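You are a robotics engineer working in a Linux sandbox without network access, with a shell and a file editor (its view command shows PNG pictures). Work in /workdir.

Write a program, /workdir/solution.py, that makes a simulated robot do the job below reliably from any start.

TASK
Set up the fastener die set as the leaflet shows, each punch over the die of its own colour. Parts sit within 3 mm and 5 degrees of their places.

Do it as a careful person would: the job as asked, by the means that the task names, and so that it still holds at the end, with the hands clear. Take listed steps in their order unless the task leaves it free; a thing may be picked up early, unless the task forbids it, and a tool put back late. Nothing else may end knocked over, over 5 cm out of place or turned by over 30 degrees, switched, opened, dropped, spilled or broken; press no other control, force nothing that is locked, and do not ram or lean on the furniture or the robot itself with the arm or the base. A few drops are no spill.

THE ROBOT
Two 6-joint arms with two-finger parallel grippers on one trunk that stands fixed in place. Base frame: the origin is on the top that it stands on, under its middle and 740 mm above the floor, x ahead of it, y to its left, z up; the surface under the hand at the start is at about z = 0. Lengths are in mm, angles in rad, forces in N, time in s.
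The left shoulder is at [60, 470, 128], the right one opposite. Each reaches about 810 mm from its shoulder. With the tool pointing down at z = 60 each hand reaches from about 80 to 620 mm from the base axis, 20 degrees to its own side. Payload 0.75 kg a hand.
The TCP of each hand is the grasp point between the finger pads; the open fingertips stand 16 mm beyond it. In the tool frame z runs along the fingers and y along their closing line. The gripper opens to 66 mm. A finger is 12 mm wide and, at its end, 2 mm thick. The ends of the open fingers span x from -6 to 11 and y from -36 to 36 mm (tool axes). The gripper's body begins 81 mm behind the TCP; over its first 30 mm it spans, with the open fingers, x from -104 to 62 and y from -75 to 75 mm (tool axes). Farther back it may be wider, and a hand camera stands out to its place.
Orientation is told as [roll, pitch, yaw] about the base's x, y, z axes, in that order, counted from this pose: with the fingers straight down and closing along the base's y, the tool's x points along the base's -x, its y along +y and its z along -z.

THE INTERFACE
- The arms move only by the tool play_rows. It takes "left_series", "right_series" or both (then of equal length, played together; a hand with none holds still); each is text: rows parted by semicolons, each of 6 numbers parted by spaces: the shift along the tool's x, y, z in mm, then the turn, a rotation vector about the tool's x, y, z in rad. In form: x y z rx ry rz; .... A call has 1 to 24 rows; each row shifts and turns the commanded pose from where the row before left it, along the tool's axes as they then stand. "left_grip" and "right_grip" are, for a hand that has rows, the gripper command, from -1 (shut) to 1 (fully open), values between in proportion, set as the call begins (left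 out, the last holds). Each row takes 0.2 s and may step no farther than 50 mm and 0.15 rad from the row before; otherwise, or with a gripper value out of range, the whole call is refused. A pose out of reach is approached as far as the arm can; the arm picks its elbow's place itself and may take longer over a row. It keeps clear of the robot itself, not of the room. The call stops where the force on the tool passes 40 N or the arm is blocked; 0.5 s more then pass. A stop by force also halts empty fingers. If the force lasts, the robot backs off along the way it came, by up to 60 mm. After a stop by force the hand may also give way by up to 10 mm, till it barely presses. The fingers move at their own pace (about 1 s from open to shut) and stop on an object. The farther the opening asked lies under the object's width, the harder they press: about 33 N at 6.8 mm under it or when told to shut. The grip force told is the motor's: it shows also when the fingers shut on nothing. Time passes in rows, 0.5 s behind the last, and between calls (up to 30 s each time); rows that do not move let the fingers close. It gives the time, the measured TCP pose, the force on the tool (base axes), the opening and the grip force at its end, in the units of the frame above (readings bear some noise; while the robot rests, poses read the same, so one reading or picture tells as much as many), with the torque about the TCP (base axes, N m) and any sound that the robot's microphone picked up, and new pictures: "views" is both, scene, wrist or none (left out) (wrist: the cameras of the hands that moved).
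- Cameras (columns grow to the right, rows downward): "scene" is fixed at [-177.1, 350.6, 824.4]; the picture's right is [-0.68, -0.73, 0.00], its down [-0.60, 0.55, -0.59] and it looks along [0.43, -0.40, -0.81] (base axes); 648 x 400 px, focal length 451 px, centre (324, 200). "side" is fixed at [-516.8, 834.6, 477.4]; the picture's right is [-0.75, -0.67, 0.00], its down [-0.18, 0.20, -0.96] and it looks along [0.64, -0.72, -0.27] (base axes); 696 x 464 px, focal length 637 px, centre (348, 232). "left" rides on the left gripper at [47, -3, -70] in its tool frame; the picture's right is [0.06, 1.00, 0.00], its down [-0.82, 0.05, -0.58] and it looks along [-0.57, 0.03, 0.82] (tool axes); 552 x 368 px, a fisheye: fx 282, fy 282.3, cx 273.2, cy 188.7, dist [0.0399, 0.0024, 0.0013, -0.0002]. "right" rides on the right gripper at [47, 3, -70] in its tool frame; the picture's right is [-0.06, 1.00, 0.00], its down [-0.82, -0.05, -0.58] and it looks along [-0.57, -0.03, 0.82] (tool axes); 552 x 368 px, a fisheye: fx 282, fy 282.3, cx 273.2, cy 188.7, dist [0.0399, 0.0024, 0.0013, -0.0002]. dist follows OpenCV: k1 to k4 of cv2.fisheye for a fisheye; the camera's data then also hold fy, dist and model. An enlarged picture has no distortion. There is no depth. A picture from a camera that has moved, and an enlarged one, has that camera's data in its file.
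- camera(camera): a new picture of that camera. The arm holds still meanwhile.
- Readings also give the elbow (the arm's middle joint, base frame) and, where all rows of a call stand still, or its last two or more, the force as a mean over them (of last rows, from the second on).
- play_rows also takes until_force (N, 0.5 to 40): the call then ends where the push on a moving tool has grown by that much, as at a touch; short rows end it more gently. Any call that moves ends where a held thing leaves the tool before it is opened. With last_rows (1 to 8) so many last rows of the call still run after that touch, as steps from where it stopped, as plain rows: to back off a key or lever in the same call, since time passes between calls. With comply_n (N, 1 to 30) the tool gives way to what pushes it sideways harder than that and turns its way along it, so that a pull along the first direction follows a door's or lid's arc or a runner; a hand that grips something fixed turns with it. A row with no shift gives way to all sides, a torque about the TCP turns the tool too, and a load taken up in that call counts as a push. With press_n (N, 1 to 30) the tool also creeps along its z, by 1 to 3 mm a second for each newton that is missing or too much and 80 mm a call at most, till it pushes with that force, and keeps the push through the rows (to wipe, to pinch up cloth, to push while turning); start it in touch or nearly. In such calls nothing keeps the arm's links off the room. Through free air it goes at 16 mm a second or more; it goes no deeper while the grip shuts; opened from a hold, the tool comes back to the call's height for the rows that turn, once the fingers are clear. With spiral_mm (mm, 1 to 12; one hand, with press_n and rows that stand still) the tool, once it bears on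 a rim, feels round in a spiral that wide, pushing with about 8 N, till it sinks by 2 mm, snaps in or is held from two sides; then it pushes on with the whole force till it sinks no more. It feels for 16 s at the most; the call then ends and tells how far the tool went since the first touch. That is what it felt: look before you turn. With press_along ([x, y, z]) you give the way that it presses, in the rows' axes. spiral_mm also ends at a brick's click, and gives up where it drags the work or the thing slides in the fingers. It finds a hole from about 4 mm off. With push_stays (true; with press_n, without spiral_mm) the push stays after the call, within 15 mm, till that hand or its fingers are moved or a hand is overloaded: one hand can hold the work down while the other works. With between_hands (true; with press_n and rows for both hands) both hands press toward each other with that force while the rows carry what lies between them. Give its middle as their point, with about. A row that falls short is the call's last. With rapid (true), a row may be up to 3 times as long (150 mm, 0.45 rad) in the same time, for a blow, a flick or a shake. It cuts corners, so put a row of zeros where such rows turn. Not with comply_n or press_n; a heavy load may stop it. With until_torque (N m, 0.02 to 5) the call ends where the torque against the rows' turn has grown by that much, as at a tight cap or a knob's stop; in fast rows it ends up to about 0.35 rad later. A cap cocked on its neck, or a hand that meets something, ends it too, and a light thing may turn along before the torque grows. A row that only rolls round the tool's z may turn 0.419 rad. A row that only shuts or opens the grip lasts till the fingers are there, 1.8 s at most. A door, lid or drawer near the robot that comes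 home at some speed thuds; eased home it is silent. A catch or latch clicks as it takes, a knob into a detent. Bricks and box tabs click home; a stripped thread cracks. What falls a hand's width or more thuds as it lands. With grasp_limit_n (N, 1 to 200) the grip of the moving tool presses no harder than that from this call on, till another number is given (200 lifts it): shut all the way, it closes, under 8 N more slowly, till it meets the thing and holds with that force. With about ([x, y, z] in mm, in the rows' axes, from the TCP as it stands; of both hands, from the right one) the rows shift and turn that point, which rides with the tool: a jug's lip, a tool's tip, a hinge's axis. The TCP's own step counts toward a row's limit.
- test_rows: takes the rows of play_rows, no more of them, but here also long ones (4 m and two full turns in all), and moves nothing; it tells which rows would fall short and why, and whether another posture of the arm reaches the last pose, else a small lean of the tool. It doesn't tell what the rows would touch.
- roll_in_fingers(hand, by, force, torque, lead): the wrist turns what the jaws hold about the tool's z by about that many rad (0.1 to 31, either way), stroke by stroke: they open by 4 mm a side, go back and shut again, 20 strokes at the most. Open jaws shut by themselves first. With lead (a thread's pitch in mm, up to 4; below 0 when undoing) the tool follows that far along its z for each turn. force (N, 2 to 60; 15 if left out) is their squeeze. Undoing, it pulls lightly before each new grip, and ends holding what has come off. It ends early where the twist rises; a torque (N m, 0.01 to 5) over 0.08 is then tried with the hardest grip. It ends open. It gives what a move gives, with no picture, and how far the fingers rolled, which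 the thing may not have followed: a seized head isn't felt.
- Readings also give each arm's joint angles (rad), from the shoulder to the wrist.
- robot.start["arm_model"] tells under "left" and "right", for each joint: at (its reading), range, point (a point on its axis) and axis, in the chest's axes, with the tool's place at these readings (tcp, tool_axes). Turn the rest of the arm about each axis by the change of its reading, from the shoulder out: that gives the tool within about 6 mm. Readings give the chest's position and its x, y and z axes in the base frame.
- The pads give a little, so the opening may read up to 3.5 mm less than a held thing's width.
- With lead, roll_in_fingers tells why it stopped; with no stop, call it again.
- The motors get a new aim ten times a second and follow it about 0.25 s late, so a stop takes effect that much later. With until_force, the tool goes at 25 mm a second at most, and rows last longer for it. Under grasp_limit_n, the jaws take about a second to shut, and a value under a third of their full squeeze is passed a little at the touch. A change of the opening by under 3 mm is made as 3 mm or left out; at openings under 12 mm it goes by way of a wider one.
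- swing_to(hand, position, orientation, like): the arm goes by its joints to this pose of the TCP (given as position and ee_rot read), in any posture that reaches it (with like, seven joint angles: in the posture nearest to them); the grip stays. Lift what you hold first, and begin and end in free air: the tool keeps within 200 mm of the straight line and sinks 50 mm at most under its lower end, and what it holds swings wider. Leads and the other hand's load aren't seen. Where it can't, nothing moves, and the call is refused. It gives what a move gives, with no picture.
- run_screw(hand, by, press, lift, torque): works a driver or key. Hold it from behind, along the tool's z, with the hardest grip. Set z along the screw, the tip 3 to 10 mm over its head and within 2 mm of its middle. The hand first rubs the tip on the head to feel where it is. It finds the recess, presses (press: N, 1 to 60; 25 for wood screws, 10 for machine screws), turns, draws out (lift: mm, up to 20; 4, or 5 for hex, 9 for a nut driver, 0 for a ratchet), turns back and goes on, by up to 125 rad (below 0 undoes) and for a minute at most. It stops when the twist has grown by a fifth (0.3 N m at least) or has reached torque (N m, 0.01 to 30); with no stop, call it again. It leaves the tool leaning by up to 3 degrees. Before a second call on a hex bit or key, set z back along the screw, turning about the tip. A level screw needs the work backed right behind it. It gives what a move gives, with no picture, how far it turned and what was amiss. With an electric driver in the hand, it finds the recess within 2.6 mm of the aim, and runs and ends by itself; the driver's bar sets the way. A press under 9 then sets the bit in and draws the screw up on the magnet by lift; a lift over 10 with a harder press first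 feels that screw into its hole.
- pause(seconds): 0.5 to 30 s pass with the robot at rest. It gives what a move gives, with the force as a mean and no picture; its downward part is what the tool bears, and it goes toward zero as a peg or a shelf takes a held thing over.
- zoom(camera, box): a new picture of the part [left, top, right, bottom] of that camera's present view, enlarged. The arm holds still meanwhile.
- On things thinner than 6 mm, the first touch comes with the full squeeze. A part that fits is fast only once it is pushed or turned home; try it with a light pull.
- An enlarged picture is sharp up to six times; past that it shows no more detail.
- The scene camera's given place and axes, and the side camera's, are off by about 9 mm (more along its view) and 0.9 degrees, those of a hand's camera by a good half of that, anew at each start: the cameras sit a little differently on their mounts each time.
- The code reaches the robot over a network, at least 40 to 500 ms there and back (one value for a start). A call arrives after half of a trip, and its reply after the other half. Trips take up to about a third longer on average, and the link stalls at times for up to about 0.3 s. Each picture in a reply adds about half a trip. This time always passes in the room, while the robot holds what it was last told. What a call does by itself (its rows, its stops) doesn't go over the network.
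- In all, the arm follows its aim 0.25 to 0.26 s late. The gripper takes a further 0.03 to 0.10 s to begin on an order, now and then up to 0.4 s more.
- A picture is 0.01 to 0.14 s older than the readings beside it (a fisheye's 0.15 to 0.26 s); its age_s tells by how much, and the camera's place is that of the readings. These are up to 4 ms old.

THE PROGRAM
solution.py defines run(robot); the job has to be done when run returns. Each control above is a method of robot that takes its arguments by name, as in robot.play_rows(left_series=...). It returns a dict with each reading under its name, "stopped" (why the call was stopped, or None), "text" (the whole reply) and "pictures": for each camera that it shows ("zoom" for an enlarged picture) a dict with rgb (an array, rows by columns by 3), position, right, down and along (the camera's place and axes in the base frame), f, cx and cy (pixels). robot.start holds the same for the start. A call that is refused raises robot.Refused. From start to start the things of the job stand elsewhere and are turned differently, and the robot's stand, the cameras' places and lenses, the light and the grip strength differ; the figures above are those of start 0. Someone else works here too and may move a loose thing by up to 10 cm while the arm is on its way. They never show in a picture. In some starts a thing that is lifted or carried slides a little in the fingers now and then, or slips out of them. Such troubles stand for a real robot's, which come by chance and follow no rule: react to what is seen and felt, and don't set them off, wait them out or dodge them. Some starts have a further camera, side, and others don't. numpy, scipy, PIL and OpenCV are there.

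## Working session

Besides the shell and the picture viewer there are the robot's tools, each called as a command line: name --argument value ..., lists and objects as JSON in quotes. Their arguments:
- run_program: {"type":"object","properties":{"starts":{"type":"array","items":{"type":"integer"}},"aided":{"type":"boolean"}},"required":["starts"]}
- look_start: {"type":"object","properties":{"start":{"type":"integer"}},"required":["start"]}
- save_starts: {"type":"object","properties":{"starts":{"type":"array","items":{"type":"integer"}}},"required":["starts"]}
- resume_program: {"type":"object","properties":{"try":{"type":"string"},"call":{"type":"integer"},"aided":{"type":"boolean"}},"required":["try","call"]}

Start 0 reads:
t: 0.0
left_position: [316.1, 157.8, 249.6]
left_ee_rot: [0.017, 0.016, -0.005]
left_force: [0.0, 0.1, 0.2]
left_torque: [0.0, -0.04, -0.02]
left_opening: 66.0
left_grip_force: 0.1
left_joint angles: [0.883, 0.175, 0.0, 1.276, 0.002, 1.716, 0.878]
left_elbow: [130.1, 384.0, 413.0]
right_position: [273.6, -88.0, 281.1]
right_ee_rot: [-0.019, 0.012, 0.007]
right_force: [0.4, 0.5, 0.4]
right_torque: [0.0, -0.01, 0.05]
right_opening: 66.0
right_grip_force: 0.1
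right_joint angles: [1.061, 0.34, 0.0, 0.927, 0.002, 1.899, 1.052]
right_elbow: [136.1, -334.1, 391.1]
chest position: [-0.1, -0.0, 127.8]
chest axes: [[1.0, -0.0002, 0.0], [0.0002, 1.0, 0.0], [0.0, 0.0, 1.0]]
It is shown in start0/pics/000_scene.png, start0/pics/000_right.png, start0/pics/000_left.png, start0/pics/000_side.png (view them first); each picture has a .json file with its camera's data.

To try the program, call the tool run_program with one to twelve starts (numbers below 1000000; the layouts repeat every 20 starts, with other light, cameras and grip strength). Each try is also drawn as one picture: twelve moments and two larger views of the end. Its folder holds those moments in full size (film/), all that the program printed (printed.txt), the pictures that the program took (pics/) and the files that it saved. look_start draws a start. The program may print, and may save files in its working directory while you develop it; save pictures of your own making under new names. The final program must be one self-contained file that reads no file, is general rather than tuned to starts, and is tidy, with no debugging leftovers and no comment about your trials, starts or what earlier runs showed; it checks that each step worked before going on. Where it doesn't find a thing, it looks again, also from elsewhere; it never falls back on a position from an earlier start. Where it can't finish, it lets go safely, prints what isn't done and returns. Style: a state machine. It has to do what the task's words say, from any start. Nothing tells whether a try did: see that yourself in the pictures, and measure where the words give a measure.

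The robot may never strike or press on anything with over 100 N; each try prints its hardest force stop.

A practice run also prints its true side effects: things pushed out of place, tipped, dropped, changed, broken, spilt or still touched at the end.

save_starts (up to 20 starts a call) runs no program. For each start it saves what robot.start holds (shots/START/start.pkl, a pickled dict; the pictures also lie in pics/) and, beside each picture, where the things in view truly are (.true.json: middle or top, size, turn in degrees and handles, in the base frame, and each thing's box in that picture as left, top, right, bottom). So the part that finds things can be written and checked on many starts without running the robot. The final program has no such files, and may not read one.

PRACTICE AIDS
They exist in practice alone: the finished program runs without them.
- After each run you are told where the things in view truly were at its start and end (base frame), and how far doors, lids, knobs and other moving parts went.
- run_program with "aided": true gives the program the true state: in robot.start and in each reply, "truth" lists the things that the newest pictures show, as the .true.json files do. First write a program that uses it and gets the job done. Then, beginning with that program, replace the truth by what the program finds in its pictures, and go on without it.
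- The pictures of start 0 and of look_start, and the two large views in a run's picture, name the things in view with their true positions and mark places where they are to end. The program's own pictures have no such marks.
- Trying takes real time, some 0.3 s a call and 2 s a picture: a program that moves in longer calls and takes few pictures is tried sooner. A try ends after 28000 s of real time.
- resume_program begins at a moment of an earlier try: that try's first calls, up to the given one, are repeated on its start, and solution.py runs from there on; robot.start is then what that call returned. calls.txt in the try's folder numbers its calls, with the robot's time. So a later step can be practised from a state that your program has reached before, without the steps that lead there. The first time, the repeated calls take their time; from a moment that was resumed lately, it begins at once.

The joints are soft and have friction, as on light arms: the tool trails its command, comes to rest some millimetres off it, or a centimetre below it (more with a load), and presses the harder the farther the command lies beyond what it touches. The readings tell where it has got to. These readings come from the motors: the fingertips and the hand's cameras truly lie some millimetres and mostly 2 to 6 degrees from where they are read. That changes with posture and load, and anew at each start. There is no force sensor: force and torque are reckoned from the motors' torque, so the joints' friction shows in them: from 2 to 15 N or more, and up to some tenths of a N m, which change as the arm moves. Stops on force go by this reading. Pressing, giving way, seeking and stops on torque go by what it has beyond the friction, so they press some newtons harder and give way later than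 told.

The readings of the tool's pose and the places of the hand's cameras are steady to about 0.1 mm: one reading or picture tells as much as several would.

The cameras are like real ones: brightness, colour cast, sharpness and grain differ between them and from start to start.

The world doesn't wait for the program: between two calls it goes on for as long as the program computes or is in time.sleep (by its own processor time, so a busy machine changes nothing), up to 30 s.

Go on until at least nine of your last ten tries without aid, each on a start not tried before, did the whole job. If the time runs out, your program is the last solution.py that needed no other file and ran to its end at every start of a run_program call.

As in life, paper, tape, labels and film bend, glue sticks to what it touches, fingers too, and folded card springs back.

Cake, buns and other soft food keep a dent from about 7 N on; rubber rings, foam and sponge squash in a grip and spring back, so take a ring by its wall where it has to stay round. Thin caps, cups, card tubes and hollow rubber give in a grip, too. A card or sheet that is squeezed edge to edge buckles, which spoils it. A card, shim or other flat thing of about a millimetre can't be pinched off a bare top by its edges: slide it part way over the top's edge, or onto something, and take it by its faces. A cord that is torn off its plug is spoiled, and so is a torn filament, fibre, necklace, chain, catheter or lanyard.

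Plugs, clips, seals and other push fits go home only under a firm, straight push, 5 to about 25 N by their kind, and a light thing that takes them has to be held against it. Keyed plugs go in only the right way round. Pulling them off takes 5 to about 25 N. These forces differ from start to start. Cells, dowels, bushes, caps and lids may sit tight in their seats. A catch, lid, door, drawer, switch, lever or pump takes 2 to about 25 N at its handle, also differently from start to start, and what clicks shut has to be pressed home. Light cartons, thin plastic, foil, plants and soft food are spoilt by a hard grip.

```bash
cd /workdir; ls -laR . | head -50; cat start0/pics/*.json; nproc; free -g
```

```text
.:
total 16
drwxr-xr-x  4 agent agent 4096 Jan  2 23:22 .
drwxr-xr-x 22 root  root  4096 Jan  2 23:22 ..
drwxr-xr-x  2 agent agent 4096 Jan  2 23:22 pics
drwxr-xr-x  3 agent agent 4096 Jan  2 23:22 start0

./pics:
total 8
drwxr-xr-x 2 agent agent 4096 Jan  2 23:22 .
drwxr-xr-x 4 agent agent 4096 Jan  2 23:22 ..

./start0:
total 12
drwxr-xr-x 3 agent agent 4096 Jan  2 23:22 .
drwxr-xr-x 4 agent agent 4096 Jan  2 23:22 ..
drwxr-xr-x 2 agent agent 4096 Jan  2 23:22 pics

./start0/pics:
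total 1412
drwxr-xr-x 2 agent agent   4096 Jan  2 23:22 .
drwxr-xr-x 3 agent agent   4096 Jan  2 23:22 ..
-rw-r--r-- 1 agent agent    271 Jan  1  1970 000_left.json
-rw-r--r-- 1 agent agent 302650 Jan  1  1970 000_left.png
-rw-r--r-- 1 agent agent    272 Jan  1  1970 000_right.json
-rw-r--r-- 1 agent agent 266041 Jan  1  1970 000_right.png
-rw-r--r-- 1 agent agent    197 Jan  1  1970 000_scene.json
-rw-r--r-- 1 agent agent 387994 Jan  1  1970 000_scene.png
-rw-r--r-- 1 agent agent    196 Jan  1  1970 000_side.json
-rw-r--r-- 1 agent agent 461505 Jan  1  1970 000_side.png
{"position": [270.6, 153.7, 320.7], "right": [-0.0538, 0.9983, 0.0194], "down": [0.8259, 0.0335, 0.5627], "along": [0.5611, 0.0463, -0.8264], "f": 282.0, "cx": 273.2, "cy": 188.7, "fy": 282.3, "dist": [0.0399, 0.0024, 0.0013, -0.0002], "model": "fisheye", "age_s": 0.205}{"position": [227.1, -83.9, 351.5], "right": [0.0531, 0.9984, -0.0196], "down": [0.8236, -0.0327, 0.5663], "along": [0.5647, -0.0462, -0.824], "f": 282.0, "cx": 273.2, "cy": 188.7, "fy": 282.3, "dist": [0.0399, 0.0024, 0.0013, -0.0002], "model": "fisheye", "age_s": 0.193}{"position": [-177.1, 350.6, 824.4], "right": [-0.6788, -0.7343, 0.0], "down": [-0.5951, 0.5501, -0.5858], "along": [0.4302, -0.3977, -0.8104], "f": 450.7, "cx": 324.0, "cy": 200.0, "age_s": 0.042}{"position": [-516.8, 834.6, 477.4], "right": [-0.7469, -0.665, 0.0], "down": [-0.1796, 0.2017, -0.9628], "along": [0.6403, -0.7191, -0.2701], "f": 637.4, "cx": 348.0, "cy": 232.0, "age_s": 0.015}2
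               total        used        free      shared  buff/cache   available
Mem:               3           0           3           0           0           3
Swap:              0           0           0
```

View /workdir/start0/pics/000_scene.png

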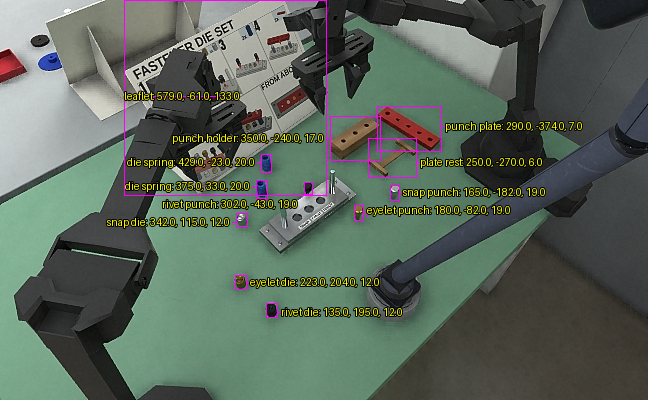

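View /workdir/start0/pics/000_right.png

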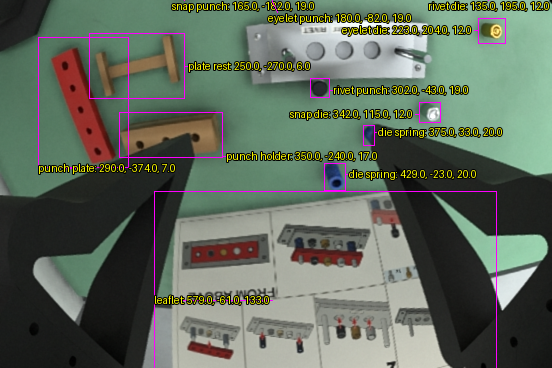

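View /workdir/start0/pics/000_left.png

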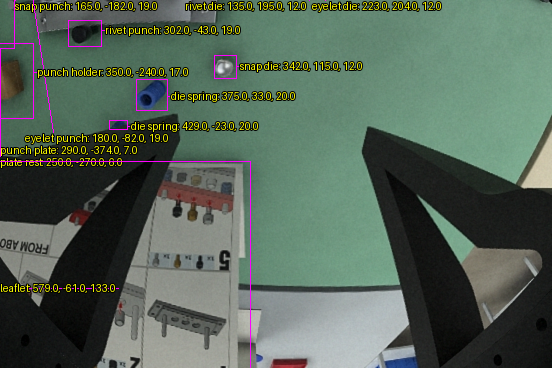

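View /workdir/start0/pics/000_side.png

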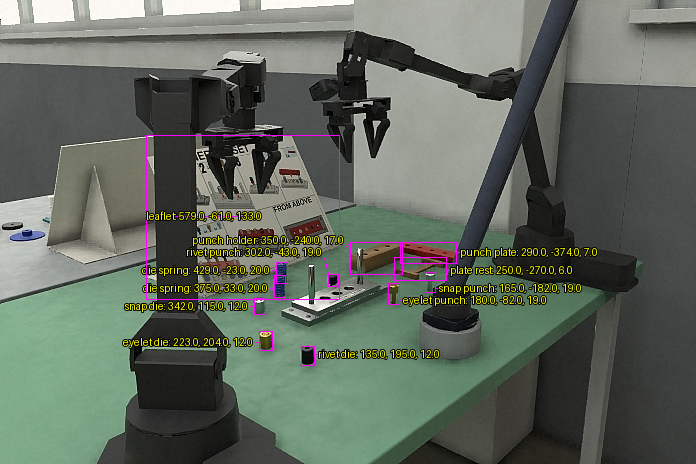

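save_starts --starts '[0,1,2,3,4,5,6,7,8,9,10,11,12,13,14,15,16,17,18,19]'

```text
shots/0: start.pkl, pics/000_scene.true.json, pics/000_right.true.json, pics/000_left.true.json, pics/000_side.true.json
shots/1: start.pkl, pics/000_scene.true.json, pics/000_right.true.json, pics/000_left.true.json, pics/000_side.true.json
shots/2: start.pkl, pics/000_scene.true.json, pics/000_right.true.json, pics/000_left.true.json, pics/000_side.true.json
shots/3: start.pkl, pics/000_scene.true.json, pics/000_right.true.json, pics/000_left.true.json, pics/000_side.true.json
shots/4: start.pkl, pics/000_scene.true.json, pics/000_right.true.json, pics/000_left.true.json, pics/000_side.true.json
shots/5: start.pkl, pics/000_scene.true.json, pics/000_right.true.json, pics/000_left.true.json, pics/000_side.true.json
shots/6: start.pkl, pics/000_scene.true.json, pics/000_right.true.json, pics/000_left.true.json, pics/000_side.true.json
shots/7: start.pkl, pics/000_scene.true.json, pics/000_right.true.json, pics/000_left.true.json, pics/000_side.true.json
shots/8: start.pkl, pics/000_scene.true.json, pics/000_right.true.json, pics/000_left.true.json, pics/000_side.true.json
shots/9: start.pkl, pics/000_scene.true.json, pics/000_right.true.json, pics/000_left.true.json, pics/000_side.true.json
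shots/10: start.pkl, pics/000_scene.true.json, pics/000_right.true.json, pics/000_left.true.json, pics/000_side.true.json
shots/11: start.pkl, pics/000_scene.true.json, pics/000_right.true.json, pics/000_left.true.json, pics/000_side.true.json
shots/12: start.pkl, pics/000_scene.true.json, pics/000_right.true.json, pics/000_left.true.json, pics/000_side.true.json
shots/13: start.pkl, pics/000_scene.true.json, pics/000_right.true.json, pics/000_left.true.json, pics/000_side.true.json
shots/14: start.pkl, pics/000_scene.true.json, pics/000_right.true.json, pics/000_left.true.json, pics/000_side.true.json
shots/15: start.pkl, pics/000_scene.true.json, pics/000_right.true.json, pics/000_left.true.json, pics/000_side.true.json
shots/16: start.pkl, pics/000_scene.true.json, pics/000_right.true.json, pics/000_left.true.json, pics/000_side.true.json
shots/17: start.pkl, pics/000_scene.true.json, pics/000_right.true.json, pics/000_left.true.json, pics/000_side.true.json
shots/18: start.pkl, pics/000_scene.true.json, pics/000_right.true.json, pics/000_left.true.json, pics/000_side.true.json
shots/19: start.pkl, pics/000_scene.true.json, pics/000_right.true.json, pics/000_left.true.json, pics/000_side.true.json
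```

```bash
cd /workdir; ls shots/0 shots/0/pics; cat shots/0/pics/000_scene.true.json; echo; python3 -c "
import pickle
s=pickle.load(open('shots/0/start.pkl','rb'))
for k,v in s.items():
    if k!='pictures': print(k,':',v)
print({k:list(v.keys()) for k,v in s['pictures'].items()})
"; python3 -c "import cv2,scipy,numpy,sys;print(cv2.__version__,scipy.__version__,numpy.__version__,sys.version)"; pip list 2>/dev/null
```

```text
shots/0:
pics
start.pkl

shots/0/pics:
000_left.json
000_left.png
000_left.true.json
000_right.json
000_right.png
000_right.true.json
000_scene.json
000_scene.png
000_scene.true.json
000_side.json
000_side.png
000_side.true.json
{"time_s": 0.0, "things": [{"name": "snap die", "centre": [342.0, 115.0, 12.0], "size": [20.0, 20.0, 24.0], "yaw": -156.0, "tilt": 0, "foot_top_z": [0.0, 24.0], "box": [236, 213, 247, 226]}, {"name": "snap punch", "centre": [165.0, -182.0, 19.0], "size": [19.0, 19.0, 38.0], "yaw": -144.0, "tilt": 0, "foot_top_z": [0.0, 39.0], "box": [390, 185, 399, 200]}, {"name": "eyelet die", "centre": [223.0, 204.0, 12.0], "size": [20.0, 20.0, 24.0], "yaw": -29.0, "tilt": 0, "foot_top_z": [0.0, 24.0], "box": [235, 275, 246, 289]}, {"name": "eyelet punch", "centre": [180.0, -82.0, 19.0], "size": [19.0, 19.0, 38.0], "yaw": 115.0, "tilt": 0, "foot_top_z": [0.0, 39.0], "box": [354, 205, 363, 220]}, {"name": "rivet die", "centre": [135.0, 195.0, 12.0], "size": [20.0, 20.0, 24.0], "yaw": 144.0, "tilt": 0, "foot_top_z": [0.0, 24.0], "box": [266, 303, 277, 317]}, {"name": "rivet punch", "centre": [302.0, -43.0, 19.0], "size": [19.0, 19.0, 38.0], "yaw": -101.0, "tilt": 0, "foot_top_z": [0.0, 39.0], "box": [304, 182, 312, 194]}, {"name": "die spring", "centre": [429.0, -23.0, 20.0], "size": [22.0, 22.0, 40.0], "yaw": -78.0, "tilt": 0, "foot_top_z":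 [0.0, 40.0], "box": [261, 154, 271, 172]}, {"name": "die spring", "centre": [375.0, 33.0, 20.0], "size": [22.0, 22.0, 40.0], "yaw": -158.0, "tilt": 0, "foot_top_z": [0.0, 40.0], "box": [256, 180, 267, 198]}, {"name": "punch plate", "centre": [290.0, -374.0, 7.0], "size": [172.0, 42.0, 14.0], "yaw": 4.0, "tilt": 0, "foot_top_z": [0.0, 14.0], "box": [377, 106, 441, 151]}, {"name": "punch holder", "centre": [350.0, -240.0, 17.0], "size": [130.0, 44.0, 34.0], "yaw": -90.0, "tilt": 0, "foot_top_z": [0.0, 34.0], "box": [330, 116, 380, 160]}, {"name": "plate rest", "centre": [250.0, -270.0, 6.0], "size": [110.0, 60.0, 12.0], "yaw": -90.0, "tilt": 0, "foot_top_z": [0.0, 12.0], "box": [368, 138, 416, 177]}, {"name": "leaflet", "centre": [579.0, -61.0, 133.0], "size": [420.0, 193.0, 265.0], "yaw": -86.0, "tilt": 0, "foot_top_z": [0.0, 265.0], "box": [124, 0, 326, 195]}]}
stopped : None
text : t: 0.0
left_position: [316.1, 157.8, 249.6]
left_ee_rot: [0.017, 0.016, -0.005]
left_force: [0.0, 0.1, 0.2]
left_torque: [0.0, -0.04, -0.02]
left_opening: 66.0
left_grip_force: 0.1
left_joint angles: [0.883, 0.175, 0.0, 1.276, 0.002, 1.716, 0.878]
left_elbow: [130.1, 384.0, 413.0]
right_position: [273.6, -88.0, 281.1]
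right_ee_rot: [-0.019, 0.012, 0.007]
right_force: [0.4, 0.5, 0.4]
right_torque: [0.0, -0.01, 0.05]
right_opening: 66.0
right_grip_force: 0.1
right_joint angles: [1.061, 0.34, 0.0, 0.927, 0.002, 1.899, 1.052]
right_elbow: [136.1, -334.1, 391.1]
chest position: [-0.1, -0.0, 127.8]
chest axes: [[1.0, -0.0002, 0.0], [0.0002, 1.0, 0.0], [0.0, 0.0, 1.0]]
t : 0.0
left_position : [316.1, 157.8, 249.6]
left_ee_rot : [0.017, 0.016, -0.005]
left_force : [0.0, 0.1, 0.2]
left_torque : [0.0, -0.04, -0.02]
left_opening : 66.0
left_grip_force : 0.1
left_joint angles : [0.883, 0.175, 0.0, 1.276, 0.002, 1.716, 0.878]
left_elbow : [130.1, 384.0, 413.0]
right_position : [273.6, -88.0, 281.1]
right_ee_rot : [-0.019, 0.012, 0.007]
right_force : [0.4, 0.5, 0.4]
right_torque : [0.0, -0.01, 0.05]
right_opening : 66.0
right_grip_force : 0.1
right_joint angles : [1.061, 0.34, 0.0, 0.927, 0.002, 1.899, 1.052]
right_elbow : [136.1, -334.1, 391.1]
chest position : [-0.1, -0.0, 127.8]
chest axes : [[1.0, -0.0002, 0.0], [0.0002, 1.0, 0.0], [0.0, 0.0, 1.0]]
arm_model : {'left': {'at': [0.88279, 0.17471, 0.0, 1.27566, 0.00105, 1.71548, 0.87738], 'range': [[-3.05433, 3.05433], [-1.81514, 1.22173], [0.0, 0.0], [0.03491, 3.10669], [-3.05433, 3.05433], [-1.8326, 2.19911], [-3.05433, 3.05433]], 'point': [[60.0, 470.0, -48.0], [60.0, 470.0, 0.0], [60.0, 470.0, 0.0], [130.3, 384.4, 285.1], [256.4, 231.0, 309.1], [319.5, 154.3, 321.2], [317.8, 156.2, 216.4]], 'axis': [[0.0, 0.0, -1.0], [0.7725, 0.635, 0.0], [0.0, 0.0, 0.0], [0.7725, 0.635, 0.0], [-0.6304, 0.7669, -0.1201], [0.7726, 0.6349, -0.0011], [0.0162, -0.018, 0.9997]], 'slides': [False, False, False, False, False, False, False], 'tcp': [316.3, 157.9, 121.5], 'tool_axes': [[-0.9999, 0.0047, 0.0155], [0.005, 0.9998, 0.0179], [-0.0154, 0.018, -0.9997]]}, 'right':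 {'at': [1.06029, 0.33982, 0.0, 0.92677, 0.00122, 1.89805, 1.05226], 'range': [[-3.05433, 3.05433], [-1.81514, 1.22173], [0.0, 0.0], [0.03491, 3.10669], [-3.05433, 3.05433], [-1.8326, 2.19911], [-3.05433, 3.05433]], 'point': [[60.0, -470.0, -48.0], [60.0, -470.0, 0.0], [60.0, -470.0, 0.0], [136.3, -333.8, 263.0], [229.5, -167.3, 322.9], [276.1, -84.0, 352.9], [274.8, -86.1, 248.1]], 'axis': [[0.0, 0.0, 1.0], [-0.8725, 0.4886, 0.0], [0.0, 0.0, 0.0], [-0.8725, 0.4886, 0.0], [0.4661, 0.8325, 0.2995], [-0.8727, 0.4882, 0.0012], [-0.0123, -0.0196, -0.9997]], 'slides': [False, False, False, False, False, False, False], 'tcp': [273.7, -87.9, 153.2], 'tool_axes': [[-0.9999, -0.0076, 0.0117], [-0.0078, 0.9998, -0.0195], [-0.0115, -0.0196, -0.9997]]}}
{'scene': ['position', 'right', 'down', 'along', 'f', 'cx', 'cy', 'age_s', 'rgb'], 'right': ['position', 'right', 'down', 'along', 'f', 'cx', 'cy', 'fy', 'dist', 'model', 'age_s', 'rgb'], 'left': ['position', 'right', 'down', 'along', 'f', 'cx', 'cy', 'fy', 'dist', 'model', 'age_s', 'rgb'], 'side': ['position', 'right', 'down', 'along', 'f', 'cx', 'cy', 'age_s', 'rgb']}
4.12.0 1.16.1 2.3.5 3.13.15 (main, Aug  5 2026, 12:25:43) [GCC 15.3.0]
```

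```bash
cd /workdir; mkdir -p tmp; cat > tmp/mont.py <<'E'
import cv2,numpy as np,sys
def mont(files,cols,out,scale=1.0):
    ims=[cv2.imread(f) if isinstance(f,str) else f for f in files]
    if scale!=1: ims=[cv2.resize(i,None,fx=scale,fy=scale,interpolation=cv2.INTER_AREA if scale<1 else cv2.INTER_CUBIC) for i in ims]
    h=max(i.shape[0] for i in ims);w=max(i.shape[1] for i in ims)
    rows=(len(ims)+cols-1)//cols
    M=np.zeros((rows*h,cols*w,3),np.uint8)
    for k,i in enumerate(ims):
        M[(k//cols)*h:(k//cols)*h+i.shape[0],(k%cols)*w:(k%cols)*w+i.shape[1]]=i
        cv2.putText(M,str(k),((k%cols)*w+3,(k//cols)*h+15),0,0.5,(0,255,255),1)
    cv2.imwrite(out,M)
if __name__=='__main__':
    mont(sys.argv[4:],int(sys.argv[2]),sys.argv[1],float(sys.argv[3]))
E
python3 tmp/mont.py tmp/m0.png 3 1 shots/{0,1,2,3,4,5,6,7,8}/pics/000_scene.png
python3 tmp/mont.py tmp/m1.png 3 1 shots/{9,10,11,12,13,14,15,16,17,18,19}/pics/000_scene.png
python3 -c "
import json
for s in range(20):
    T={}
    for c in ['scene','side','left','right']:
        for t in json.load(open(f'shots/{s}/pics/000_{c}.true.json'))['things']:
            T[(t['name'],tuple(t['centre']))]=t
    print(s)
    for k in sorted(T):
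        t=T[k];print('   ',t['name'],t['centre'],t['size'],t['yaw'],t['tilt'],{a:b for a,b in t.items() if a not in('name','centre','size','yaw','tilt','box','foot_top_z')})
"
```

```text
0
    die spring [375.0, 33.0, 20.0] [22.0, 22.0, 40.0] -158.0 0 {}
    die spring [429.0, -23.0, 20.0] [22.0, 22.0, 40.0] -78.0 0 {}
    eyelet die [223.0, 204.0, 12.0] [20.0, 20.0, 24.0] -29.0 0 {}
    eyelet punch [180.0, -82.0, 19.0] [19.0, 19.0, 38.0] 115.0 0 {}
    leaflet [579.0, -61.0, 133.0] [420.0, 193.0, 265.0] -86.0 0 {}
    plate rest [250.0, -270.0, 6.0] [110.0, 60.0, 12.0] -90.0 0 {}
    punch holder [350.0, -240.0, 17.0] [130.0, 44.0, 34.0] -90.0 0 {}
    punch plate [290.0, -374.0, 7.0] [172.0, 42.0, 14.0] 4.0 0 {}
    rivet die [135.0, 195.0, 12.0] [20.0, 20.0, 24.0] 144.0 0 {}
    rivet punch [302.0, -43.0, 19.0] [19.0, 19.0, 38.0] -101.0 0 {}
    snap die [342.0, 115.0, 12.0] [20.0, 20.0, 24.0] -156.0 0 {}
    snap punch [165.0, -182.0, 19.0] [19.0, 19.0, 38.0] -144.0 0 {}
1
    die spring [331.0, 274.0, 20.0] [22.0, 22.0, 40.0] -51.0 0 {}
    die spring [371.0, 380.0, 20.0] [22.0, 22.0, 40.0] -57.0 0 {}
    eyelet die [220.0, 200.0, 12.0] [20.0, 20.0, 24.0] -161.0 0 {}
    eyelet punch [471.0, 9.0, 19.0] [19.0, 19.0, 38.0] 131.0 0 {}
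    leaflet [650.0, -37.0, 133.0] [420.0, 193.0, 265.0] -96.0 0 {}
    plate rest [330.0, -366.0, 6.0] [110.0, 60.0, 12.0] -92.0 0 {}
    punch holder [400.0, -290.0, 17.0] [130.0, 44.0, 34.0] -90.0 0 {}
    punch plate [330.0, -366.0, 19.0] [172.0, 42.0, 14.0] -92.0 0 {}
    rivet die [288.0, 179.0, 12.0] [20.0, 20.0, 24.0] 14.0 0 {}
    rivet punch [213.0, -285.0, 19.0] [19.0, 19.0, 38.0] -28.0 0 {}
    snap die [305.0, 102.0, 12.0] [20.0, 20.0, 24.0] 80.0 0 {}
    snap punch [411.0, -143.0, 19.0] [19.0, 19.0, 38.0] -64.0 0 {}
2
    die spring [60.0, 95.0, 20.0] [22.0, 22.0, 40.0] 90.0 0 {}
    die spring [133.0, 192.0, 20.0] [22.0, 22.0, 40.0] -150.0 0 {}
    eyelet die [264.0, 220.0, 12.0] [20.0, 20.0, 24.0] 161.0 0 {}
    eyelet punch [88.0, 6.0, 16.0] [19.0, 19.0, 38.0] -74.0 46 {}
    leaflet [364.0, -62.0, 133.0] [420.0, 193.0, 265.0] -91.0 0 {}
    plate rest [92.0, -312.0, 6.0] [110.0, 60.0, 12.0] -89.0 0 {}
    punch holder [200.0, -340.0, 17.0] [130.0, 44.0, 34.0] -90.0 0 {}
    punch plate [57.0, -288.0, 16.0] [172.0, 42.0, 14.0] 29.0 9 {}
    rivet die [174.0, -51.0, 12.0] [20.0, 20.0, 24.0] 119.0 0 {}
    rivet punch [162.0, -118.0, 19.0] [19.0, 19.0, 38.0] 117.0 0 {}
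    snap die [178.0, 332.0, 12.0] [20.0, 20.0, 24.0] 155.0 0 {}
    snap punch [247.0, -407.0, 19.0] [19.0, 19.0, 38.0] -100.0 0 {}
3
    die spring [41.0, 93.0, 20.0] [22.0, 22.0, 40.0] 11.0 0 {}
    die spring [109.0, -58.0, 20.0] [22.0, 22.0, 40.0] -21.0 0 {}
    eyelet die [79.0, -105.0, 12.0] [20.0, 20.0, 24.0] -115.0 0 {}
    eyelet punch [203.0, -119.0, 19.0] [19.0, 19.0, 38.0] 78.0 0 {}
    plate rest [368.0, -438.0, 6.0] [110.0, 60.0, 12.0] -45.0 0 {}
    punch holder [417.0, -346.0, 17.0] [130.0, 44.0, 34.0] -45.0 0 {}
    punch plate [397.0, -242.0, 7.0] [172.0, 42.0, 14.0] -43.0 0 {}
    rivet die [132.0, -126.0, 12.0] [20.0, 20.0, 24.0] -102.0 0 {}
    rivet punch [281.0, -241.0, 19.0] [19.0, 19.0, 38.0] 63.0 0 {}
    snap die [212.0, -54.0, 12.0] [20.0, 20.0, 24.0] 151.0 0 {}
    snap punch [320.0, -307.0, 19.0] [19.0, 19.0, 38.0] -157.0 0 {}
4
    die spring [259.0, 180.0, 20.0] [22.0, 22.0, 40.0] -18.0 0 {}
    die spring [429.0, 113.0, 20.0] [22.0, 22.0, 40.0] 1.0 0 {}
    eyelet die [416.0, -159.0, 12.0] [20.0, 20.0, 24.0] -96.0 0 {}
    eyelet punch [487.0, -186.0, 19.0] [19.0, 19.0, 38.0] 57.0 0 {}
    leaflet [656.0, -53.0, 133.0] [420.0, 193.0, 265.0] -96.0 0 {}
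    plate rest [300.0, -320.0, 6.0] [110.0, 60.0, 12.0] -90.0 0 {}
    punch holder [400.0, -290.0, 17.0] [130.0, 44.0, 34.0] -90.0 0 {}
    punch plate [206.0, -322.0, 7.0] [172.0, 42.0, 14.0] 110.0 0 {}
    rivet die [310.0, 95.0, 12.0] [20.0, 20.0, 24.0] -66.0 0 {}
    rivet punch [469.0, -312.0, 19.0] [19.0, 19.0, 38.0] 60.0 0 {}
    snap die [505.0, 0.0, 12.0] [20.0, 20.0, 24.0] -11.0 0 {}
    snap punch [357.0, -424.0, 19.0] [19.0, 19.0, 38.0] -179.0 0 {}
5
    die spring [216.0, 172.0, 20.0] [22.0, 22.0, 40.0] 178.0 0 {}
    die spring [337.0, 56.0, 20.0] [22.0, 22.0, 40.0] 70.0 0 {}
    eyelet die [373.0, -87.0, 12.0] [20.0, 20.0, 24.0] 10.0 0 {}
    eyelet punch [317.0, -199.0, 19.0] [19.0, 19.0, 38.0] -153.0 0 {}
    leaflet [542.0, -144.0, 133.0] [420.0, 193.0, 265.0] -81.0 0 {}
    plate rest [186.0, -350.0, 6.0] [110.0, 60.0, 12.0] -90.0 0 {}
    punch holder [300.0, -290.0, 17.0] [130.0, 44.0, 34.0] -90.0 0 {}
    punch plate [225.0, -388.0, 16.0] [172.0, 42.0, 14.0] 86.0 27 {}
    rivet die [191.0, 350.0, 12.0] [20.0, 20.0, 24.0] 99.0 0 {}
    rivet punch [150.0, -126.0, 19.0] [19.0, 19.0, 38.0] 150.0 0 {}
    snap die [321.0, -127.0, 12.0] [20.0, 20.0, 24.0] 91.0 0 {}
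    snap punch [144.0, -202.0, 19.0] [19.0, 19.0, 38.0] 119.0 0 {}
6
    die spring [185.0, 56.0, 20.0] [22.0, 22.0, 40.0] 160.0 0 {}
    die spring [229.0, -119.0, 20.0] [22.0, 22.0, 40.0] 79.0 0 {}
    eyelet die [446.0, -166.0, 12.0] [20.0, 20.0, 24.0] 82.0 0 {}
    eyelet punch [246.0, -262.0, 31.0] [19.0, 19.0, 38.0] 29.0 0 {}
    leaflet [385.0, 108.0, 133.0] [420.0, 193.0, 265.0] -45.0 0 {}
    leaflet [673.0, 305.0, 133.0] [420.0, 193.0, 265.0] 135.0 0 {}
    plate rest [368.0, -368.0, 6.0] [110.0, 60.0, 12.0] -45.0 0 {}
    punch holder [417.0, -276.0, 17.0] [130.0, 44.0, 34.0] -45.0 0 {}
    punch plate [232.0, -318.0, 7.0] [172.0, 42.0, 14.0] -42.0 0 {}
    reel cheek [693.0, 608.0, 9.0] [84.0, 84.0, 17.0] 135.0 0 {}
    rivet die [143.0, -56.0, 12.0] [20.0, 20.0, 24.0] 148.0 0 {}
    rivet punch [358.0, -281.0, 19.0] [19.0, 19.0, 38.0] 145.0 0 {}
    snap die [152.0, 231.0, 12.0] [20.0, 20.0, 24.0] -70.0 0 {}
    snap punch [331.0, -458.0, 19.0] [19.0, 19.0, 38.0] 84.0 0 {}
7
    die spring [316.0, 134.0, 20.0] [22.0, 22.0, 40.0] 30.0 0 {}
    die spring [330.0, 75.0, 20.0] [22.0, 22.0, 40.0] -78.0 0 {}
    eyelet die [360.0, 117.0, 12.0] [20.0, 20.0, 24.0] -174.0 0 {}
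    eyelet punch [313.0, -295.0, 19.0] [19.0, 19.0, 38.0] -105.0 0 {}
    leaflet [566.0, -64.0, 133.0] [420.0, 193.0, 265.0] -83.0 0 {}
    plate rest [247.0, -373.0, 6.0] [110.0, 60.0, 12.0] -89.0 0 {}
    punch holder [350.0, -340.0, 17.0] [130.0, 44.0, 34.0] -90.0 0 {}
    punch plate [192.0, -256.0, 13.0] [172.0, 42.0, 14.0] -170.0 18 {}
    rivet die [253.0, 201.0, 12.0] [20.0, 20.0, 24.0] 163.0 0 {}
    rivet punch [290.0, -382.0, 19.0] [19.0, 19.0, 38.0] 66.0 0 {}
    snap die [112.0, -32.0, 12.0] [20.0, 20.0, 24.0] 77.0 0 {}
    snap punch [169.0, -327.0, 19.0] [19.0, 19.0, 38.0] -136.0 0 {}
8
    die spring [-47.0, 163.0, 20.0] [22.0, 22.0, 40.0] 10.0 0 {}
    die spring [163.0, 168.0, 20.0] [22.0, 22.0, 40.0] -33.0 0 {}
    eyelet die [284.0, 34.0, 12.0] [20.0, 20.0, 24.0] 146.0 0 {}
    eyelet punch [110.0, 23.0, 31.0] [19.0, 19.0, 38.0] 100.0 0 {}
    plate rest [100.0, -270.0, 6.0] [110.0, 60.0, 12.0] -90.0 0 {}
    punch holder [200.0, -240.0, 17.0] [130.0, 44.0, 34.0] -90.0 0 {}
    punch plate [69.0, -119.0, 18.0] [172.0, 42.0, 14.0] -19.0 8 {}
    rivet die [163.0, 244.0, 12.0] [20.0, 20.0, 24.0] -13.0 0 {}
    rivet punch [181.0, -4.0, 19.0] [19.0, 19.0, 38.0] -22.0 0 {}
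    snap die [34.0, 100.0, 12.0] [20.0, 20.0, 24.0] 111.0 0 {}
    snap punch [53.0, -350.0, 19.0] [19.0, 19.0, 38.0] -123.0 0 {}
9
    die spring [227.0, 96.0, 20.0] [22.0, 22.0, 40.0] 150.0 0 {}
    die spring [428.0, 148.0, 20.0] [22.0, 22.0, 40.0] -159.0 0 {}
    eyelet die [378.0, -16.0, 12.0] [20.0, 20.0, 24.0] 161.0 0 {}
    eyelet punch [369.0, 57.0, 19.0] [19.0, 19.0, 38.0] 27.0 0 {}
    leaflet [623.0, -45.0, 133.0] [420.0, 193.0, 265.0] -93.0 0 {}
    plate rest [290.0, -318.0, 6.0] [110.0, 60.0, 12.0] -84.0 0 {}
    punch holder [400.0, -290.0, 17.0] [130.0, 44.0, 34.0] -90.0 0 {}
    punch plate [237.0, -305.0, 14.0] [172.0, 42.0, 14.0] -39.0 5 {}
    rivet die [437.0, 36.0, 12.0] [20.0, 20.0, 24.0] -93.0 0 {}
    rivet punch [447.0, -119.0, 19.0] [19.0, 19.0, 38.0] -24.0 0 {}
    snap die [466.0, -65.0, 12.0] [20.0, 20.0, 24.0] -154.0 0 {}
    snap punch [310.0, -180.0, 19.0] [19.0, 19.0, 38.0] 45.0 0 {}
10
    die spring [12.0, 202.0, 20.0] [22.0, 22.0, 40.0] -153.0 0 {}
    die spring [86.0, 47.0, 20.0] [22.0, 22.0, 40.0] -173.0 0 {}
    eyelet die [285.0, -126.0, 12.0] [20.0, 20.0, 24.0] 99.0 0 {}
    eyelet punch [238.0, -98.0, 19.0] [19.0, 19.0, 38.0] -53.0 0 {}
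    leaflet [403.0, 66.0, 133.0] [420.0, 193.0, 265.0] -51.0 0 {}
    leaflet [673.0, 305.0, 133.0] [420.0, 193.0, 265.0] 135.0 0 {}
    plate rest [288.0, -393.0, 6.0] [110.0, 60.0, 12.0] -24.0 0 {}
    punch holder [417.0, -276.0, 17.0] [130.0, 44.0, 34.0] -45.0 0 {}
    punch plate [290.0, -455.0, 10.0] [172.0, 42.0, 14.0] 105.0 2 {}
    reel cheek [693.0, 608.0, 9.0] [84.0, 84.0, 17.0] 135.0 0 {}
    rivet die [340.0, -176.0, 12.0] [20.0, 20.0, 24.0] 27.0 0 {}
    rivet punch [189.0, -66.0, 19.0] [19.0, 19.0, 38.0] 67.0 0 {}
    scrap tray [643.0, 742.0, 11.0] [110.0, 110.0, 22.0] 135.0 0 {}
    snap die [232.0, -10.0, 12.0] [20.0, 20.0, 24.0] -69.0 0 {}
    snap punch [523.0, -259.0, 19.0] [19.0, 19.0, 38.0] 28.0 0 {}
11
    die spring [127.0, 123.0, 20.0] [22.0, 22.0, 40.0] 125.0 0 {}
    die spring [416.0, 12.0, 20.0] [22.0, 22.0, 40.0] 131.0 0 {}
    eyelet die [218.0, 54.0, 12.0] [20.0, 20.0, 24.0] -179.0 0 {}
    eyelet punch [156.0, -132.0, 19.0] [19.0, 19.0, 38.0] 143.0 180 {}
    leaflet [608.0, 61.0, 133.0] [420.0, 193.0, 265.0] -88.0 0 {}
    plate rest [211.0, -224.0, 6.0] [110.0, 60.0, 12.0] -69.0 0 {}
    punch holder [400.0, -290.0, 17.0] [130.0, 44.0, 34.0] -90.0 0 {}
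    punch plate [459.0, -279.0, 7.0] [172.0, 42.0, 14.0] -91.0 0 {}
    rivet die [450.0, 96.0, 12.0] [20.0, 20.0, 24.0] -106.0 0 {}
    rivet punch [430.0, -123.0, 19.0] [19.0, 19.0, 38.0] -137.0 0 {}
    snap die [357.0, 96.0, 12.0] [20.0, 20.0, 24.0] -8.0 0 {}
    snap punch [476.0, -106.0, 19.0] [19.0, 19.0, 38.0] 18.0 0 {}
12
    die spring [176.0, 6.0, 20.0] [22.0, 22.0, 40.0] 133.0 0 {}
    die spring [259.0, 104.0, 20.0] [22.0, 22.0, 40.0] -101.0 0 {}
    eyelet die [260.0, -28.0, 12.0] [20.0, 20.0, 24.0] 134.0 0 {}
    eyelet punch [222.0, -133.0, 19.0] [19.0, 19.0, 38.0] 176.0 0 {}
    leaflet [633.0, -56.0, 133.0] [420.0, 193.0, 265.0] -101.0 0 {}
    plate rest [329.0, -295.0, 6.0] [110.0, 60.0, 12.0] -86.0 0 {}
    punch holder [400.0, -290.0, 17.0] [130.0, 44.0, 34.0] -90.0 0 {}
    punch plate [267.0, -326.0, 15.0] [172.0, 42.0, 14.0] 171.0 12 {}
    rivet die [185.0, -63.0, 12.0] [20.0, 20.0, 24.0] 64.0 0 {}
    rivet punch [314.0, -159.0, 31.0] [19.0, 19.0, 38.0] -40.0 0 {}
    snap die [387.0, 138.0, 12.0] [20.0, 20.0, 24.0] 114.0 0 {}
    snap punch [235.0, -223.0, 19.0] [19.0, 19.0, 38.0] -11.0 0 {}
13
    die spring [153.0, -105.0, 20.0] [22.0, 22.0, 40.0] -58.0 0 {}
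    die spring [279.0, -238.0, 20.0] [22.0, 22.0, 40.0] 100.0 0 {}
    eyelet die [127.0, -7.0, 12.0] [20.0, 20.0, 24.0] 100.0 0 {}
    eyelet punch [104.0, -53.0, 19.0] [19.0, 19.0, 38.0] -90.0 0 {}
    punch plate [83.0, 252.0, 13.0] [172.0, 42.0, 14.0] 25.0 18 {}
    rivet die [245.0, -42.0, 12.0] [20.0, 20.0, 24.0] 44.0 0 {}
    rivet punch [-67.0, 100.0, 19.0] [19.0, 19.0, 38.0] -141.0 0 {}
    snap die [416.0, -46.0, 12.0] [20.0, 20.0, 24.0] -128.0 0 {}
    snap punch [-235.0, 286.0, 19.0] [19.0, 19.0, 38.0] 125.0 0 {}
14
    die spring [-127.0, 94.0, 20.0] [22.0, 22.0, 40.0] 75.0 0 {}
    die spring [80.0, 140.0, 20.0] [22.0, 22.0, 40.0] -139.0 0 {}
    eyelet die [206.0, -31.0, 12.0] [20.0, 20.0, 24.0] -17.0 0 {}
    eyelet punch [211.0, -342.0, 19.0] [19.0, 19.0, 38.0] 10.0 0 {}
    leaflet [367.0, 118.0, 133.0] [420.0, 193.0, 265.0] -46.0 0 {}
    plate rest [341.0, -395.0, 6.0] [110.0, 60.0, 12.0] -36.0 0 {}
    punch holder [417.0, -276.0, 17.0] [130.0, 44.0, 34.0] -45.0 0 {}
    punch plate [297.0, -402.0, 16.0] [172.0, 42.0, 14.0] 59.0 14 {}
    rivet die [335.0, -198.0, 12.0] [20.0, 20.0, 24.0] 40.0 0 {}
    rivet punch [447.0, -423.0, 19.0] [19.0, 19.0, 38.0] 132.0 0 {}
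    snap die [297.0, -111.0, 12.0] [20.0, 20.0, 24.0] -49.0 0 {}
    snap punch [523.0, -306.0, 19.0] [19.0, 19.0, 38.0] -62.0 0 {}
15
    die spring [259.0, 137.0, 20.0] [22.0, 22.0, 40.0] -47.0 0 {}
    die spring [272.0, -6.0, 20.0] [22.0, 22.0, 40.0] -172.0 0 {}
    eyelet die [7.0, 195.0, 12.0] [20.0, 20.0, 24.0] 149.0 0 {}
    eyelet punch [215.0, 75.0, 31.0] [19.0, 19.0, 38.0] 147.0 0 {}
    leaflet [533.0, -15.0, 133.0] [420.0, 193.0, 265.0] -91.0 0 {}
    plate rest [201.0, -250.0, 6.0] [110.0, 60.0, 12.0] -94.0 0 {}
    punch holder [337.0, -197.0, 17.0] [130.0, 44.0, 34.0] -98.0 0 {}
    punch plate [201.0, -250.0, 19.0] [172.0, 42.0, 14.0] -94.0 0 {}
    rivet die [271.0, -81.0, 12.0] [20.0, 20.0, 24.0] 53.0 0 {}
    rivet punch [146.0, -156.0, 19.0] [19.0, 19.0, 38.0] -114.0 0 {}
    snap die [206.0, 301.0, 12.0] [20.0, 20.0, 24.0] 158.0 0 {}
    snap punch [261.0, -334.0, 9.0] [19.0, 19.0, 38.0] -45.0 90 {}
16
    die spring [148.0, 271.0, 20.0] [22.0, 22.0, 40.0] 164.0 0 {}
    die spring [150.0, 11.0, 20.0] [22.0, 22.0, 40.0] 128.0 0 {}
    eyelet die [399.0, -80.0, 12.0] [20.0, 20.0, 24.0] 138.0 0 {}
    eyelet punch [398.0, -181.0, 19.0] [19.0, 19.0, 38.0] 113.0 0 {}
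    leaflet [616.0, -26.0, 133.0] [420.0, 193.0, 265.0] -97.0 0 {}
    plate rest [231.0, -234.0, 6.0] [110.0, 60.0, 12.0] -52.0 0 {}
    punch holder [400.0, -290.0, 17.0] [130.0, 44.0, 34.0] -90.0 0 {}
    punch plate [116.0, -243.0, 13.0] [172.0, 42.0, 14.0] -153.0 4 {}
    rivet die [399.0, 75.0, 12.0] [20.0, 20.0, 24.0] 120.0 0 {}
    rivet punch [456.0, -131.0, 19.0] [19.0, 19.0, 38.0] 115.0 0 {}
    snap die [207.0, 240.0, 12.0] [20.0, 20.0, 24.0] -91.0 0 {}
    snap punch [404.0, -4.0, 19.0] [19.0, 19.0, 38.0] 154.0 0 {}
17
    die spring [-2.0, 129.0, 20.0] [22.0, 22.0, 40.0] -79.0 0 {}
    die spring [305.0, -162.0, 20.0] [22.0, 22.0, 40.0] 34.0 0 {}
    eyelet die [96.0, -80.0, 12.0] [20.0, 20.0, 24.0] 129.0 0 {}
    eyelet punch [325.0, -211.0, 19.0] [19.0, 19.0, 38.0] 111.0 0 {}
    leaflet [673.0, 305.0, 133.0] [420.0, 193.0, 265.0] 135.0 0 {}
    plate rest [287.0, -439.0, 6.0] [110.0, 60.0, 12.0] -18.0 0 {}
    punch holder [417.0, -276.0, 17.0] [130.0, 44.0, 34.0] -45.0 0 {}
    punch plate [351.0, -436.0, 18.0] [172.0, 42.0, 14.0] 175.0 7 {}
    reel cheek [693.0, 608.0, 9.0] [84.0, 84.0, 17.0] 135.0 0 {}
    rivet die [88.0, 128.0, 12.0] [20.0, 20.0, 24.0] 34.0 0 {}
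    rivet punch [303.0, -80.0, 19.0] [19.0, 19.0, 38.0] -104.0 0 {}
    snap die [226.0, 45.0, 12.0] [20.0, 20.0, 24.0] 50.0 0 {}
    snap punch [530.0, -317.0, 19.0] [19.0, 19.0, 38.0] 28.0 0 {}
18
    die spring [247.0, 151.0, 20.0] [22.0, 22.0, 40.0] -67.0 0 {}
    die spring [472.0, 43.0, 20.0] [22.0, 22.0, 40.0] 101.0 0 {}
    eyelet die [257.0, 200.0, 12.0] [20.0, 20.0, 24.0] -6.0 0 {}
    eyelet punch [485.0, -197.0, 19.0] [19.0, 19.0, 38.0] -82.0 0 {}
    leaflet [645.0, -39.0, 133.0] [420.0, 193.0, 265.0] -89.0 0 {}
    plate rest [175.0, -192.0, 6.0] [110.0, 60.0, 12.0] -53.0 0 {}
    punch holder [400.0, -290.0, 17.0] [130.0, 44.0, 34.0] -90.0 0 {}
    punch plate [164.0, -216.0, 19.0] [172.0, 42.0, 14.0] -71.0 0 {}
    rivet die [490.0, -134.0, 12.0] [20.0, 20.0, 24.0] 120.0 0 {}
    rivet punch [302.0, -207.0, 19.0] [19.0, 19.0, 38.0] 121.0 0 {}
    snap die [379.0, 127.0, 12.0] [20.0, 20.0, 24.0] 87.0 0 {}
    snap punch [456.0, -20.0, 19.0] [19.0, 19.0, 38.0] 57.0 0 {}
19
    die spring [268.0, 205.0, 20.0] [22.0, 22.0, 40.0] 26.0 0 {}
    die spring [290.0, 146.0, 20.0] [22.0, 22.0, 40.0] -170.0 0 {}
    eyelet die [302.0, 9.0, 12.0] [20.0, 20.0, 24.0] -131.0 0 {}
    eyelet punch [177.0, -352.0, 19.0] [19.0, 19.0, 38.0] 43.0 0 {}
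    leaflet [487.0, -67.0, 133.0] [420.0, 193.0, 265.0] -86.0 0 {}
    plate rest [141.0, -308.0, 6.0] [110.0, 60.0, 12.0] -90.0 0 {}
    punch holder [250.0, -340.0, 17.0] [130.0, 44.0, 34.0] -90.0 0 {}
    punch plate [252.0, -127.0, 7.0] [172.0, 42.0, 14.0] 90.0 0 {}
    rivet die [27.0, -215.0, 12.0] [20.0, 20.0, 24.0] 120.0 0 {}
    rivet punch [322.0, -191.0, 19.0] [19.0, 19.0, 38.0] -168.0 0 {}
    snap die [260.0, 36.0, 12.0] [20.0, 20.0, 24.0] 154.0 0 {}
    snap punch [146.0, -293.0, 24.0] [19.0, 19.0, 38.0] -56.0 0 {}
```

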